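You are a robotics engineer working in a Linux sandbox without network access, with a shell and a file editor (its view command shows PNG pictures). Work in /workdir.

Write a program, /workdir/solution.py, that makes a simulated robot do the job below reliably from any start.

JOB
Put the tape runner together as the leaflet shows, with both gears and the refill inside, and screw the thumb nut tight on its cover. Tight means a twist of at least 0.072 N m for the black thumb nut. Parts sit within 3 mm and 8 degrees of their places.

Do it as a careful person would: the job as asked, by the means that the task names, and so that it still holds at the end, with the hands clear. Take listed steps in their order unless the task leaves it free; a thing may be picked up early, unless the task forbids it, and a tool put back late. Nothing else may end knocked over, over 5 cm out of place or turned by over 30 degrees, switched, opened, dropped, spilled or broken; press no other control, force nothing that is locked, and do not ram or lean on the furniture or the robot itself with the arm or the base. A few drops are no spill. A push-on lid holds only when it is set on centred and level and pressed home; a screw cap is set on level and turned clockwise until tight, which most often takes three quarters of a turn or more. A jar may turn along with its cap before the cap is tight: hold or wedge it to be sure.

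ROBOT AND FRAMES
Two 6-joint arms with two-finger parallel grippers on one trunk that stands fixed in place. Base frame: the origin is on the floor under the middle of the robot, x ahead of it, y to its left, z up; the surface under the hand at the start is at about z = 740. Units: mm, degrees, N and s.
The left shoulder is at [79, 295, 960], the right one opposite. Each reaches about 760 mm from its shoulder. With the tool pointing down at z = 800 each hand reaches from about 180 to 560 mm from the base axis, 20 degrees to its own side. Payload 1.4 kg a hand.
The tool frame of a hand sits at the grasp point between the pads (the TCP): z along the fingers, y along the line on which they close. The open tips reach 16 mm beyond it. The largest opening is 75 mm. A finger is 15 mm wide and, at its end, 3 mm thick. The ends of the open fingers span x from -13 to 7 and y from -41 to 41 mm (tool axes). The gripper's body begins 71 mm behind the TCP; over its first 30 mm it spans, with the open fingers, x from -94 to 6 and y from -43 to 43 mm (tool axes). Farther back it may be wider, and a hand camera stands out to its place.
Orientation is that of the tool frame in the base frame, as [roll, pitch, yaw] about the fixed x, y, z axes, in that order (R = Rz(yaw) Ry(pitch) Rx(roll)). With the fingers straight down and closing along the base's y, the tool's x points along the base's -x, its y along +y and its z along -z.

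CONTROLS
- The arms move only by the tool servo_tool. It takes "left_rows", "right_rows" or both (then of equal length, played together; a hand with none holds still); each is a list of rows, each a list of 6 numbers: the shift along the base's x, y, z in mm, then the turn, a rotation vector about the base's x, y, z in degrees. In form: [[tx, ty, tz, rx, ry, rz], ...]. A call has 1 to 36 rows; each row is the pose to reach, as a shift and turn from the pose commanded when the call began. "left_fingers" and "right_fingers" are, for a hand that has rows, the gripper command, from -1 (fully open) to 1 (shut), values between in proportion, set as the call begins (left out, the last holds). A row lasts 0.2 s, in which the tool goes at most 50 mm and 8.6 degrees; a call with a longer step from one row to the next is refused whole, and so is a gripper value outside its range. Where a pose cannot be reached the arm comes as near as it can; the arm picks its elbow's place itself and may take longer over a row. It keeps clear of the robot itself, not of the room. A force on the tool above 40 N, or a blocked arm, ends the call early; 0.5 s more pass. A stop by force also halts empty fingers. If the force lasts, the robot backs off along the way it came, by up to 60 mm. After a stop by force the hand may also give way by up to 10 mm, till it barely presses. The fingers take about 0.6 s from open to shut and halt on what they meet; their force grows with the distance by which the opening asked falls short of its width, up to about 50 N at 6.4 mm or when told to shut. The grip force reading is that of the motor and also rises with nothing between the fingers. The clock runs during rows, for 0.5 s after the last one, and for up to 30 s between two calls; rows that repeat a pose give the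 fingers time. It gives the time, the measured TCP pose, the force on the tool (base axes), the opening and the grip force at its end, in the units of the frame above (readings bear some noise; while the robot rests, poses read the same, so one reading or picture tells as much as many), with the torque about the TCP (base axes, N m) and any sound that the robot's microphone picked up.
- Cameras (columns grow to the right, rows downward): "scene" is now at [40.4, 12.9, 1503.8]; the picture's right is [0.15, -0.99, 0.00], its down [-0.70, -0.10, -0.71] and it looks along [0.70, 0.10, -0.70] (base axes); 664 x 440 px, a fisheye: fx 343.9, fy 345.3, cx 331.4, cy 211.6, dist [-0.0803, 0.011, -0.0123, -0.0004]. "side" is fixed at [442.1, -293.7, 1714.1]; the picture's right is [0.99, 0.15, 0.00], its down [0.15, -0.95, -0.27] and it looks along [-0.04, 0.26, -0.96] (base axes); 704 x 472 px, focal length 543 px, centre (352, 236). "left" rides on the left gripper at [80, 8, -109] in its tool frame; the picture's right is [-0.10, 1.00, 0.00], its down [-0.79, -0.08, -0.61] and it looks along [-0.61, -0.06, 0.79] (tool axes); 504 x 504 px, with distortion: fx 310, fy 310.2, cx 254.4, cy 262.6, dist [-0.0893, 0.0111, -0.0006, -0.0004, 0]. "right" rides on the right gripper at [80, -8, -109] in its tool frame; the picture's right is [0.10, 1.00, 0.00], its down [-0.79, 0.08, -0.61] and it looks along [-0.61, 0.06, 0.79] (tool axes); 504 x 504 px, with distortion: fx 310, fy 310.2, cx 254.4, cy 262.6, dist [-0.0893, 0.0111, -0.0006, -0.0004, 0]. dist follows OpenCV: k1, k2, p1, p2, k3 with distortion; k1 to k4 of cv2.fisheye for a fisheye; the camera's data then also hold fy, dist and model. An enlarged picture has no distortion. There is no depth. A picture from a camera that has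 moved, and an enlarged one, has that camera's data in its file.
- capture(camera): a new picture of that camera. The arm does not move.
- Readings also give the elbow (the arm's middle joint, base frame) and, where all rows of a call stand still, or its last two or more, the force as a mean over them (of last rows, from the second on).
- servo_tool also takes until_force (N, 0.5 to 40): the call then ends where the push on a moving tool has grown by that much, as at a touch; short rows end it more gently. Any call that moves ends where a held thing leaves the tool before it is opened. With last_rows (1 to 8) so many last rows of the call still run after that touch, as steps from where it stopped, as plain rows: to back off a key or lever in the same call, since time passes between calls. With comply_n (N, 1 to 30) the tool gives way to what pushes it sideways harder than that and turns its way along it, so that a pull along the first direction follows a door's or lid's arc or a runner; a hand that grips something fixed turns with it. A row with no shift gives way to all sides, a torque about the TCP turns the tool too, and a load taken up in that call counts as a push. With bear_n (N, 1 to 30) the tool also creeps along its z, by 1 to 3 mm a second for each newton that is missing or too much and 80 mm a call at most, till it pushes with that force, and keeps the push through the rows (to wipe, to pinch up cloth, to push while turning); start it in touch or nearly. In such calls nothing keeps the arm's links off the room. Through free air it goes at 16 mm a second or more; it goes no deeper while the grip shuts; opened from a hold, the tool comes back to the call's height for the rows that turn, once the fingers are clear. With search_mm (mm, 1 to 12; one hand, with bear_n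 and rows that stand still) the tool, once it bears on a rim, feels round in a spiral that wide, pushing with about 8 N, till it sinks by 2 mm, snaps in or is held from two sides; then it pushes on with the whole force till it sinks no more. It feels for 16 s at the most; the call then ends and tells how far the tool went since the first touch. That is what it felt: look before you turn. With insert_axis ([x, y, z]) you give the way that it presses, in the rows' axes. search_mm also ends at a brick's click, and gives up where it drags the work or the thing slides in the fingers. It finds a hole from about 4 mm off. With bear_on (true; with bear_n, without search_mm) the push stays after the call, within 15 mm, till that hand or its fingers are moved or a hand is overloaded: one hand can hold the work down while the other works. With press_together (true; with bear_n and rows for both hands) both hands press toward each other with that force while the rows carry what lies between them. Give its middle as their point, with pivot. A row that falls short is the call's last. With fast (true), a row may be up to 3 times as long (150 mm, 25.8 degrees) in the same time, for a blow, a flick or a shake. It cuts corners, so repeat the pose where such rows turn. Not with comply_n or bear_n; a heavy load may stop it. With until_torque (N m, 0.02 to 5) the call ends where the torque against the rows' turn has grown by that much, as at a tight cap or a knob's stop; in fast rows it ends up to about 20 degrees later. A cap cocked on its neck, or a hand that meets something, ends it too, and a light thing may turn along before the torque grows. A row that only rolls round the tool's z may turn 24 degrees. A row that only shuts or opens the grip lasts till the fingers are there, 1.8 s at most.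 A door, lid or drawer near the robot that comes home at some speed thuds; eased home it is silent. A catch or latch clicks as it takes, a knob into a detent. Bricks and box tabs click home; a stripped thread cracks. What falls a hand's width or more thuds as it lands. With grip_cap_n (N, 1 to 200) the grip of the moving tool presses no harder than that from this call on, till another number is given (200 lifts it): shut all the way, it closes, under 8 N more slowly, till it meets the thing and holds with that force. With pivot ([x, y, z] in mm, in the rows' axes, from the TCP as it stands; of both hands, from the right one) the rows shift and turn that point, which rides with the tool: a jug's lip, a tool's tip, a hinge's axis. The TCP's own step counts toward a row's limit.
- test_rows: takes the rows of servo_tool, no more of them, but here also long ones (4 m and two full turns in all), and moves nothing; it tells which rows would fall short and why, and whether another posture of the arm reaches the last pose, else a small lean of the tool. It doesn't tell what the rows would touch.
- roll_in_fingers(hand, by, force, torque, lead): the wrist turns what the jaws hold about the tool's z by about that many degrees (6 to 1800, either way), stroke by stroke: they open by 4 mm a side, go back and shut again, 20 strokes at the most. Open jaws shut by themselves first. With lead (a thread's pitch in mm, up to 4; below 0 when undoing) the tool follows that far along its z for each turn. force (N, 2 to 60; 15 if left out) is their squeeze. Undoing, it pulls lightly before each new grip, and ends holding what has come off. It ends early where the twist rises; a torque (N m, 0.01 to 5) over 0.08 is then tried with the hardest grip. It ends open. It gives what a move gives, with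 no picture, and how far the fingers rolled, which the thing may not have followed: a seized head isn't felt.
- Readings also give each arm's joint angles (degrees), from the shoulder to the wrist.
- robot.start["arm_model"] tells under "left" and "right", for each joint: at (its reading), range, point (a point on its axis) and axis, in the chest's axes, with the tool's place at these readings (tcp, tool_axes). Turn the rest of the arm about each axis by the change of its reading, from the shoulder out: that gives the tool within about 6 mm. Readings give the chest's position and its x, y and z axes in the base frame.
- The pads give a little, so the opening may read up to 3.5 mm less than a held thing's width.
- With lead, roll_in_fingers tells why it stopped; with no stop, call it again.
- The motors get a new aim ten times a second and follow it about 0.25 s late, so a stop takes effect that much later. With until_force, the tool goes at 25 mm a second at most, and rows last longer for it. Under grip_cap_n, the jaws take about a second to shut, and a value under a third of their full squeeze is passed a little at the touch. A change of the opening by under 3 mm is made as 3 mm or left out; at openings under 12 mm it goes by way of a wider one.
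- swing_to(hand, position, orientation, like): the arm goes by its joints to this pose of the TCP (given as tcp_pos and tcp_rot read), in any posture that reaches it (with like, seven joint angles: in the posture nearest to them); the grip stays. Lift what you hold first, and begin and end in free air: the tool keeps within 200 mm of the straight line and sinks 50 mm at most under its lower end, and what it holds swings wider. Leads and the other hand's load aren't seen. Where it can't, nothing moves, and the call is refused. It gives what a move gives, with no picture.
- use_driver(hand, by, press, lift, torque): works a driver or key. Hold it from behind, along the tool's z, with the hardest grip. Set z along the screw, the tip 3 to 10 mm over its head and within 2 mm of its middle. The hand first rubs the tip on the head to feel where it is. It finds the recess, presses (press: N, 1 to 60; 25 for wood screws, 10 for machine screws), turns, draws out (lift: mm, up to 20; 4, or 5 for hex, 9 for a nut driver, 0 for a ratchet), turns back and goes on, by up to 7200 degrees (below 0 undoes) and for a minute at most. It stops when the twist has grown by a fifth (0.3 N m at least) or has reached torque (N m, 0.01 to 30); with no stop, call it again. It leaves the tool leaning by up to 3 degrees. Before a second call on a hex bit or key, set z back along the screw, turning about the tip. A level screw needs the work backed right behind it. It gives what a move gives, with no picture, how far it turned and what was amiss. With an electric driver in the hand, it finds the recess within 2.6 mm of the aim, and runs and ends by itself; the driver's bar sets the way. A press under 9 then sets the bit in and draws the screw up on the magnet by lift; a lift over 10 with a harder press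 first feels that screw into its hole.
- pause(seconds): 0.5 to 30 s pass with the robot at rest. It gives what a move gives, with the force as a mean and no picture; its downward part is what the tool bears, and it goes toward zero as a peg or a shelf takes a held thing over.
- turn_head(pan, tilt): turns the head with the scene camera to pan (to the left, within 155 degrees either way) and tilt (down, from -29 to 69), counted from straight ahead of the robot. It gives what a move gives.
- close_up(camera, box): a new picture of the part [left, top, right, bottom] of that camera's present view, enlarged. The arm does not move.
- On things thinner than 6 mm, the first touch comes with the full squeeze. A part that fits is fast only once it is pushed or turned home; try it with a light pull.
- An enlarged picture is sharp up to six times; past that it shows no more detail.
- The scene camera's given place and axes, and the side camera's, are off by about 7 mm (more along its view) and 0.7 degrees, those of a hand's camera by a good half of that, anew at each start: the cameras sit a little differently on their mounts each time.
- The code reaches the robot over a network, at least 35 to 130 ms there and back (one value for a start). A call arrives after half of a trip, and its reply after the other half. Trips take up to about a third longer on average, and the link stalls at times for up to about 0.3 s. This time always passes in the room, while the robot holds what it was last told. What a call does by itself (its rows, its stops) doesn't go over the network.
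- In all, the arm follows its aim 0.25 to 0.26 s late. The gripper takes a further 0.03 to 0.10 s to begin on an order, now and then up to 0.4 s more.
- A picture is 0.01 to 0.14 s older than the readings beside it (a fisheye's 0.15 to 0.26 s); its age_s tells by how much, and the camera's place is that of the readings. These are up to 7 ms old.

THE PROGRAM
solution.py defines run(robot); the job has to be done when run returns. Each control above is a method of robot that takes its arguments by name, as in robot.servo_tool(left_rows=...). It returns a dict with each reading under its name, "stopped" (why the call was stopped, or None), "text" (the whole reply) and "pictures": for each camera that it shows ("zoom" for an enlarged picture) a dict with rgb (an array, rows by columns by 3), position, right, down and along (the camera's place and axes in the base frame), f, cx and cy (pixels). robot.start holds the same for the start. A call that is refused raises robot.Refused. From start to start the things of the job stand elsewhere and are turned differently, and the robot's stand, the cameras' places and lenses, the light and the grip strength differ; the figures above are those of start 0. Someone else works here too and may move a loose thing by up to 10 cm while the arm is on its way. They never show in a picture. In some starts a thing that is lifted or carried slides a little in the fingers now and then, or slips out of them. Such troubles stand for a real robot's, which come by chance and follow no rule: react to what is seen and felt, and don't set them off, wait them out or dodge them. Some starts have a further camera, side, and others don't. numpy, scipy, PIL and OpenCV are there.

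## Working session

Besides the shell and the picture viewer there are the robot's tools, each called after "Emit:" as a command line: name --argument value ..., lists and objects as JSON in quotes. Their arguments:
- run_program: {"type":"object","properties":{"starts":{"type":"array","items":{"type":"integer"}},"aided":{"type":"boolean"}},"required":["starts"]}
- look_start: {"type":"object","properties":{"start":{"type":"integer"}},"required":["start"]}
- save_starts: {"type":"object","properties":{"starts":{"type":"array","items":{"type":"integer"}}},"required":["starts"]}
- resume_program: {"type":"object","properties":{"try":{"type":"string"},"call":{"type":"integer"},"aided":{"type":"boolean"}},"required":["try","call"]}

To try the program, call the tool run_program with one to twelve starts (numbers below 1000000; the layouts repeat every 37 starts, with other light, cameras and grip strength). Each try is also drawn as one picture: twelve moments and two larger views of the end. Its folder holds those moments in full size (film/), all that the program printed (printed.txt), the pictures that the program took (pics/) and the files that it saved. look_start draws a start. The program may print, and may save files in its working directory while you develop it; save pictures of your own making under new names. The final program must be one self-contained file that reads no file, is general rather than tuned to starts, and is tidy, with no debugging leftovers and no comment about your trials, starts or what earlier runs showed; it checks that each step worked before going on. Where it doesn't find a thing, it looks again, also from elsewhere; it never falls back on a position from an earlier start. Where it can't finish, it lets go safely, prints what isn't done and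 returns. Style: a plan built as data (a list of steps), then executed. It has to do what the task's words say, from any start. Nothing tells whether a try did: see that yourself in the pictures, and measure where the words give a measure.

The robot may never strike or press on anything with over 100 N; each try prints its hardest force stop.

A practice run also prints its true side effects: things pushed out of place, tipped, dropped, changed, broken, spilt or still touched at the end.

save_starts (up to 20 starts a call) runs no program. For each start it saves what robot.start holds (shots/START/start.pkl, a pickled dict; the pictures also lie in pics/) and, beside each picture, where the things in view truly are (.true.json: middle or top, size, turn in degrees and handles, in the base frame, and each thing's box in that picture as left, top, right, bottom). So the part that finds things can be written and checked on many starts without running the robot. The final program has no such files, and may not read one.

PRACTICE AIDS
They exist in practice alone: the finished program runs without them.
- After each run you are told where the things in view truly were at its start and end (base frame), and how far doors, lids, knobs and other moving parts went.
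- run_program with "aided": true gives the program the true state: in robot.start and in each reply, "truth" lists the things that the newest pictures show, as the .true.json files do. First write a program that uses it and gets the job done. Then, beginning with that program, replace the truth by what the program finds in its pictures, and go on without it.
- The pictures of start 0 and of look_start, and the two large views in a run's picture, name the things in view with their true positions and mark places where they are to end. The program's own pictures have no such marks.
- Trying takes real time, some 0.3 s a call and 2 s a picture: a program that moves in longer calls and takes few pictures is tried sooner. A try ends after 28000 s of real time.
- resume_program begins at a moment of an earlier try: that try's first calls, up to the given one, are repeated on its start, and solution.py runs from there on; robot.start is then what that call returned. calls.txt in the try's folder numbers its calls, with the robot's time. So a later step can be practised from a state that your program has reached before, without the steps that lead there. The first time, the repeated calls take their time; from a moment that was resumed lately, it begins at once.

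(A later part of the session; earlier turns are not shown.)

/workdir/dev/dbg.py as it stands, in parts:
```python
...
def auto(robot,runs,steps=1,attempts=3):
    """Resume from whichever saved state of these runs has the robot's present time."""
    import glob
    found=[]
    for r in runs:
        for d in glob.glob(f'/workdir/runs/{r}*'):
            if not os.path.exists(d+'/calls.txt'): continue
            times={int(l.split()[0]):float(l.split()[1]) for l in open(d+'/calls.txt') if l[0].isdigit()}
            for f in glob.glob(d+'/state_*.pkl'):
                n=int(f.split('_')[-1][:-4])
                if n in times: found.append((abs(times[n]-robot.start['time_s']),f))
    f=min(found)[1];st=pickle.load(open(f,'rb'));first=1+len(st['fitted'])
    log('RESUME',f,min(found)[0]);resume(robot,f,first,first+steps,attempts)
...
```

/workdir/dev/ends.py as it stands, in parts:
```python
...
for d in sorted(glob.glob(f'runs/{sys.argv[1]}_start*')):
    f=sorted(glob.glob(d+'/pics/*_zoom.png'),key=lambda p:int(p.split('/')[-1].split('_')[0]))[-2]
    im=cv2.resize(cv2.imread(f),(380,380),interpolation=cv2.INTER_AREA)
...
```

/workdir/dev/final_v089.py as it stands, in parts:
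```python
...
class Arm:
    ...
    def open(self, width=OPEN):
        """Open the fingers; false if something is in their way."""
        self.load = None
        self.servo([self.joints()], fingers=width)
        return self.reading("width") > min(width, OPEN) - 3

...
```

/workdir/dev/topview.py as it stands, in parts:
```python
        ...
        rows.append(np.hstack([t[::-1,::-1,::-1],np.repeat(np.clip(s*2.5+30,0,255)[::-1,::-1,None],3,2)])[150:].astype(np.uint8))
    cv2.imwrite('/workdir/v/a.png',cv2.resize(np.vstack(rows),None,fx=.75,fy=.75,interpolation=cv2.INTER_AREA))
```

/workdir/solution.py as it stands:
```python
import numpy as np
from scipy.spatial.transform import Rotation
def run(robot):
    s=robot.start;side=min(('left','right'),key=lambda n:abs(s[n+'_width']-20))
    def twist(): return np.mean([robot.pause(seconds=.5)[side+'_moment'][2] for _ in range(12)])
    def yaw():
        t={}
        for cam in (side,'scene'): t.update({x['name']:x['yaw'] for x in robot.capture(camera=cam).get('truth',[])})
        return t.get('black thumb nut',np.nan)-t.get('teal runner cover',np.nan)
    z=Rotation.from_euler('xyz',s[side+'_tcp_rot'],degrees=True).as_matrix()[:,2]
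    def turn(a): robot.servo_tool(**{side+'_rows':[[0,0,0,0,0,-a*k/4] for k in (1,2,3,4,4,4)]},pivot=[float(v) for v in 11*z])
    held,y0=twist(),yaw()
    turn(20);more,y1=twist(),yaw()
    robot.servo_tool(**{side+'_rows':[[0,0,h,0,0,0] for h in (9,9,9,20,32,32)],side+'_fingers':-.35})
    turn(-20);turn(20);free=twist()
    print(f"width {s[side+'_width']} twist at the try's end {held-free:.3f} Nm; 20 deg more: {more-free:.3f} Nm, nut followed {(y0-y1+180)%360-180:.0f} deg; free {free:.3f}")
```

Emit:
resume_program --try "089_start508" --call 666 --aided true

```text
start 508: the program ran to its end; ended at 947 s after 44 calls; force stops 0; side effects: none; picture: runs/098_start508/film.png
truly, at the start (base frame, mm): large red gear middle [473.0, -22.0, 756.0], turned 57.0 degrees; small blue gear middle [384.0, -146.0, 756.0], turned -176.0 degrees; tape refill middle [562.0, 96.0, 754.0], turned -73.0 degrees; teal runner cover middle [545.0, -146.0, 758.0], turned 19.0 degrees; black thumb nut middle [360.0, 7.0, 754.0], turned -178.0 degrees; runner parts board middle [445.0, 80.0, 747.0], turned -90.0 degrees; grey runner shell middle [480.0, 76.0, 762.0], turned -90.0 degrees; foam sticker f middle [590.0, -423.0, 754.0], turned -90.0 degrees; red foam heart middle [587.0, -489.0, 754.0], turned -90.0 degrees; tape runner leaflet middle [743.0, 134.0, 873.0], turned -90.0 degrees; foam sticker p middle [668.0, -423.0, 754.0], turned -90.0 degrees
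truly, at the end (base frame, mm): large red gear middle [481.0, 99.0, 758.0], turned 39.0 degrees; small blue gear middle [480.0, 68.0, 758.0], turned 85.0 degrees; tape refill middle [479.0, 64.0, 760.0], turned -92.0 degrees; teal runner cover middle [481.0, 72.0, 760.0], turned -91.0 degrees; black thumb nut middle [482.0, 99.0, 774.0], turned -102.0 degrees; grey runner shell middle [481.0, 71.0, 762.0], turned -92.0 degrees; runner parts board middle [445.0, 80.0, 747.0], turned -90.0 degrees; tape runner leaflet middle [743.0, 134.0, 873.0], turned -90.0 degrees; red foam heart middle [587.0, -489.0, 754.0], turned -90.0 degrees; foam sticker f middle [590.0, -423.0, 754.0], turned -90.0 degrees; foam sticker o middle [590.0, -555.0, 754.0], turned -90.0 degrees; foam sticker c middle [668.0, -489.0, 754.0], turned -90.0 degrees
width 21.1 twist at the try's end 0.161 Nm; 20 deg more: -0.010 Nm, nut followed 1 deg; free 0.011
```

Emit:
resume_program --try "089_start509" --call 623 --aided true

```text
start 509: the program ran to its end; ended at 931 s after 44 calls; force stops 0; side effects: none; picture: runs/099_start509/film.png
truly, at the start (base frame, mm): large red gear middle [322.0, -50.0, 756.0], turned -24.0 degrees; small blue gear middle [383.0, -260.0, 756.0], turned 94.0 degrees; tape refill middle [471.0, 161.0, 754.0], turned -59.0 degrees; teal runner cover middle [450.0, -228.0, 758.0], turned 80.0 degrees; black thumb nut middle [371.0, 13.0, 754.0], turned 152.0 degrees; runner parts board middle [395.0, -20.0, 747.0], turned -90.0 degrees; grey runner shell middle [430.0, -24.0, 762.0], turned -90.0 degrees; tape runner leaflet middle [673.0, -22.0, 873.0], turned -90.0 degrees
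truly, at the end (base frame, mm): large red gear middle [431.0, 3.0, 758.0], turned -100.0 degrees; small blue gear middle [430.0, -27.0, 758.0], turned 174.0 degrees; tape refill middle [429.0, -32.0, 760.0], turned -93.0 degrees; teal runner cover middle [430.0, -24.0, 760.0], turned -92.0 degrees; black thumb nut middle [431.0, 4.0, 774.0], turned 166.0 degrees; grey runner shell middle [430.0, -24.0, 762.0], turned -92.0 degrees; runner parts board middle [395.0, -20.0, 747.0], turned -90.0 degrees; tape runner leaflet middle [673.0, -22.0, 873.0], turned -90.0 degrees; foam sticker f middle [540.0, -523.0, 754.0], turned -90.0 degrees; red foam heart middle [537.0, -589.0, 754.0], turned -90.0 degrees; foam sticker o middle [540.0, -655.0, 754.0], turned -90.0 degrees; foam sticker p middle [618.0, -523.0, 754.0], turned -90.0 degrees; foam sticker c middle [618.0, -589.0, 754.0], turned -90.0 degrees; foam sticker n middle [618.0, -655.0, 754.0], turned -90.0 degrees
width 21.1 twist at the try's end 0.156 Nm; 20 deg more: 0.055 Nm, nut followed 0 deg; free 0.026
```

Emit:
resume_program --try "089_start510" --call 590 --aided true

```text
start 510: the program ran to its end; ended at 862 s after 44 calls; force stops 0; side effects: none; picture: runs/100_start510/film.png
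truly, at the start (base frame, mm): large red gear middle [387.0, 69.0, 756.0], turned -114.0 degrees; small blue gear middle [375.0, -332.0, 747.0], turned 89.0 degrees; tape refill middle [537.0, 268.0, 745.0], turned -83.0 degrees; teal runner cover middle [467.0, -226.0, 758.0], turned -73.0 degrees; black thumb nut middle [348.0, -14.0, 754.0], turned 126.0 degrees; runner parts board middle [395.0, -20.0, 747.0], turned -90.0 degrees; grey runner shell middle [430.0, -24.0, 762.0], turned -90.0 degrees; tape runner leaflet middle [683.0, -44.0, 873.0], turned -94.0 degrees; foam sticker f middle [540.0, -523.0, 754.0], turned -90.0 degrees
truly, at the end (base frame, mm): large red gear middle [432.0, -1.0, 758.0], turned 172.0 degrees; small blue gear middle [431.0, -32.0, 758.0], turned 92.0 degrees; tape refill middle [430.0, -37.0, 760.0], turned -95.0 degrees; teal runner cover middle [431.0, -28.0, 760.0], turned -92.0 degrees; black thumb nut middle [432.0, -1.0, 774.0], turned 146.0 degrees; grey runner shell middle [431.0, -29.0, 762.0], turned -92.0 degrees; runner parts board middle [395.0, -20.0, 747.0], turned -90.0 degrees; tape runner leaflet middle [683.0, -44.0, 873.0], turned -94.0 degrees; foam sticker f middle [540.0, -523.0, 754.0], turned -90.0 degrees; red foam heart middle [537.0, -589.0, 754.0], turned -90.0 degrees; foam sticker o middle [540.0, -655.0, 754.0], turned -90.0 degrees; foam sticker p middle [618.0, -523.0, 754.0], turned -90.0 degrees; foam sticker c middle [618.0, -589.0, 754.0], turned -90.0 degrees; foam sticker n middle [618.0, -655.0, 754.0], turned -90.0 degrees
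width 21.1 twist at the try's end 0.191 Nm; 20 deg more: 0.006 Nm, nut followed 0 deg; free 0.026
```

Emit:
resume_program --try "089_start511" --call 617 --aided true

```text
start 511: the program ran to its end; ended at 845 s after 44 calls; force stops 0; side effects: none; picture: runs/101_start511/film.png
truly, at the start (base frame, mm): large red gear middle [305.0, -44.0, 756.0], turned -30.0 degrees; small blue gear middle [364.0, -293.0, 756.0], turned 8.0 degrees; tape refill middle [557.0, -62.0, 745.0], turned -91.0 degrees; teal runner cover middle [455.0, -312.0, 758.0], turned -117.0 degrees; black thumb nut middle [359.0, -27.0, 754.0], turned 98.0 degrees; runner parts board middle [395.0, -70.0, 747.0], turned -90.0 degrees; grey runner shell middle [430.0, -74.0, 762.0], turned -90.0 degrees; foam sticker f middle [540.0, -573.0, 754.0], turned -90.0 degrees; foam sticker p middle [618.0, -573.0, 754.0], turned -90.0 degrees; red foam heart middle [537.0, -639.0, 754.0], turned -90.0 degrees
truly, at the end (base frame, mm): large red gear middle [432.0, -45.0, 758.0], turned -9.0 degrees; small blue gear middle [430.0, -76.0, 758.0], turned 24.0 degrees; tape refill middle [431.0, -80.0, 760.0], turned -91.0 degrees; teal runner cover middle [430.0, -73.0, 760.0], turned -91.0 degrees; black thumb nut middle [431.0, -45.0, 774.0], turned -165.0 degrees; grey runner shell middle [430.0, -73.0, 762.0], turned -92.0 degrees; runner parts board middle [395.0, -70.0, 747.0], turned -90.0 degrees; tape runner leaflet middle [702.0, -41.0, 873.0], turned -86.0 degrees
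width 20.8 twist at the try's end 0.112 Nm; 20 deg more: 0.182 Nm, nut followed 0 deg; free 0.018
```

```bash
cd /workdir; cp dev/final_v089.py solution.py; cmp solution.py runs/089_start500/solution.py && echo identical to tested; python3 -c "import solution; print(solution.run)"; python3 - <<'E'
import glob,cv2,numpy as np
rows=[]
for s in (500,505):
    d=f'/workdir/runs/089_start{s}'
    L=[l.split() for l in open(d+'/calls.txt') if l[0].isdigit()];T={int(l[0]):float(l[1]) for l in L}
    P=[p for p in sorted(glob.glob(d+'/pics/*_zoom.png')) if T.get(int(p.split('/')[-1].split('_')[0]),0)>430]
    print(s,len(P));ims=[]
    for k in np.linspace(0,len(P)-1,32).astype(int):
        im=cv2.imread(P[k]);h,w=im.shape[:2];f=190/max(h,w);im=cv2.resize(im,(int(w*f),int(h*f)),interpolation=cv2.INTER_AREA)
        o=np.zeros((190,190,3),np.uint8);o[:im.shape[0],:im.shape[1]]=im
        n=int(P[k].split('/')[-1].split('_')[0]);cv2.putText(o,f'{s} {T[n]:.0f}s',(3,14),0,.45,(0,0,255),1);ims.append(o)
    rows+=[np.hstack(ims[i:i+8]) for i in range(0,32,8)]
cv2.imwrite('/workdir/v/a.png',np.vstack(rows))
E
```

```text
identical to tested
<function run at 0x7f8021ed27a0>
500 105
505 113
```

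View /workdir/v/a.png

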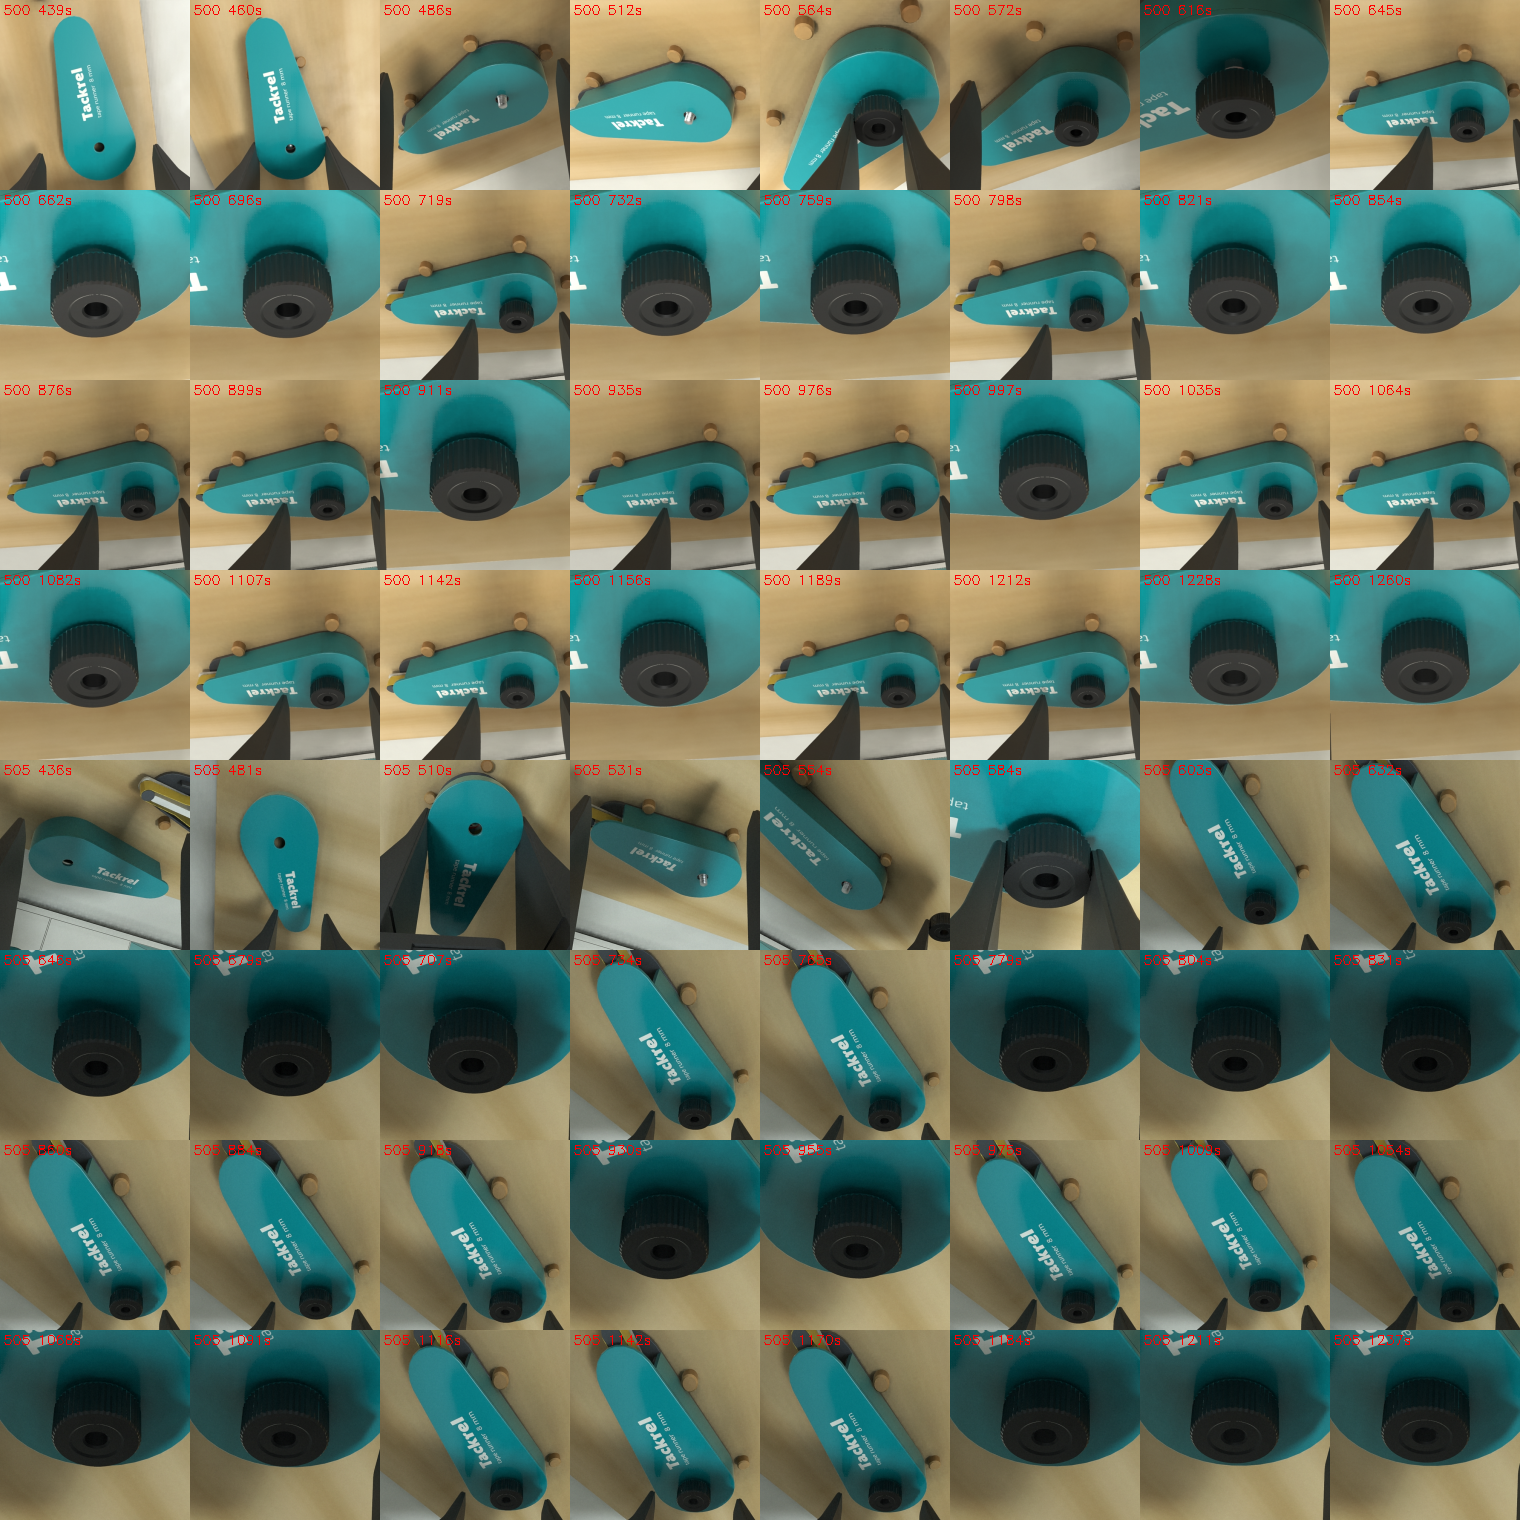

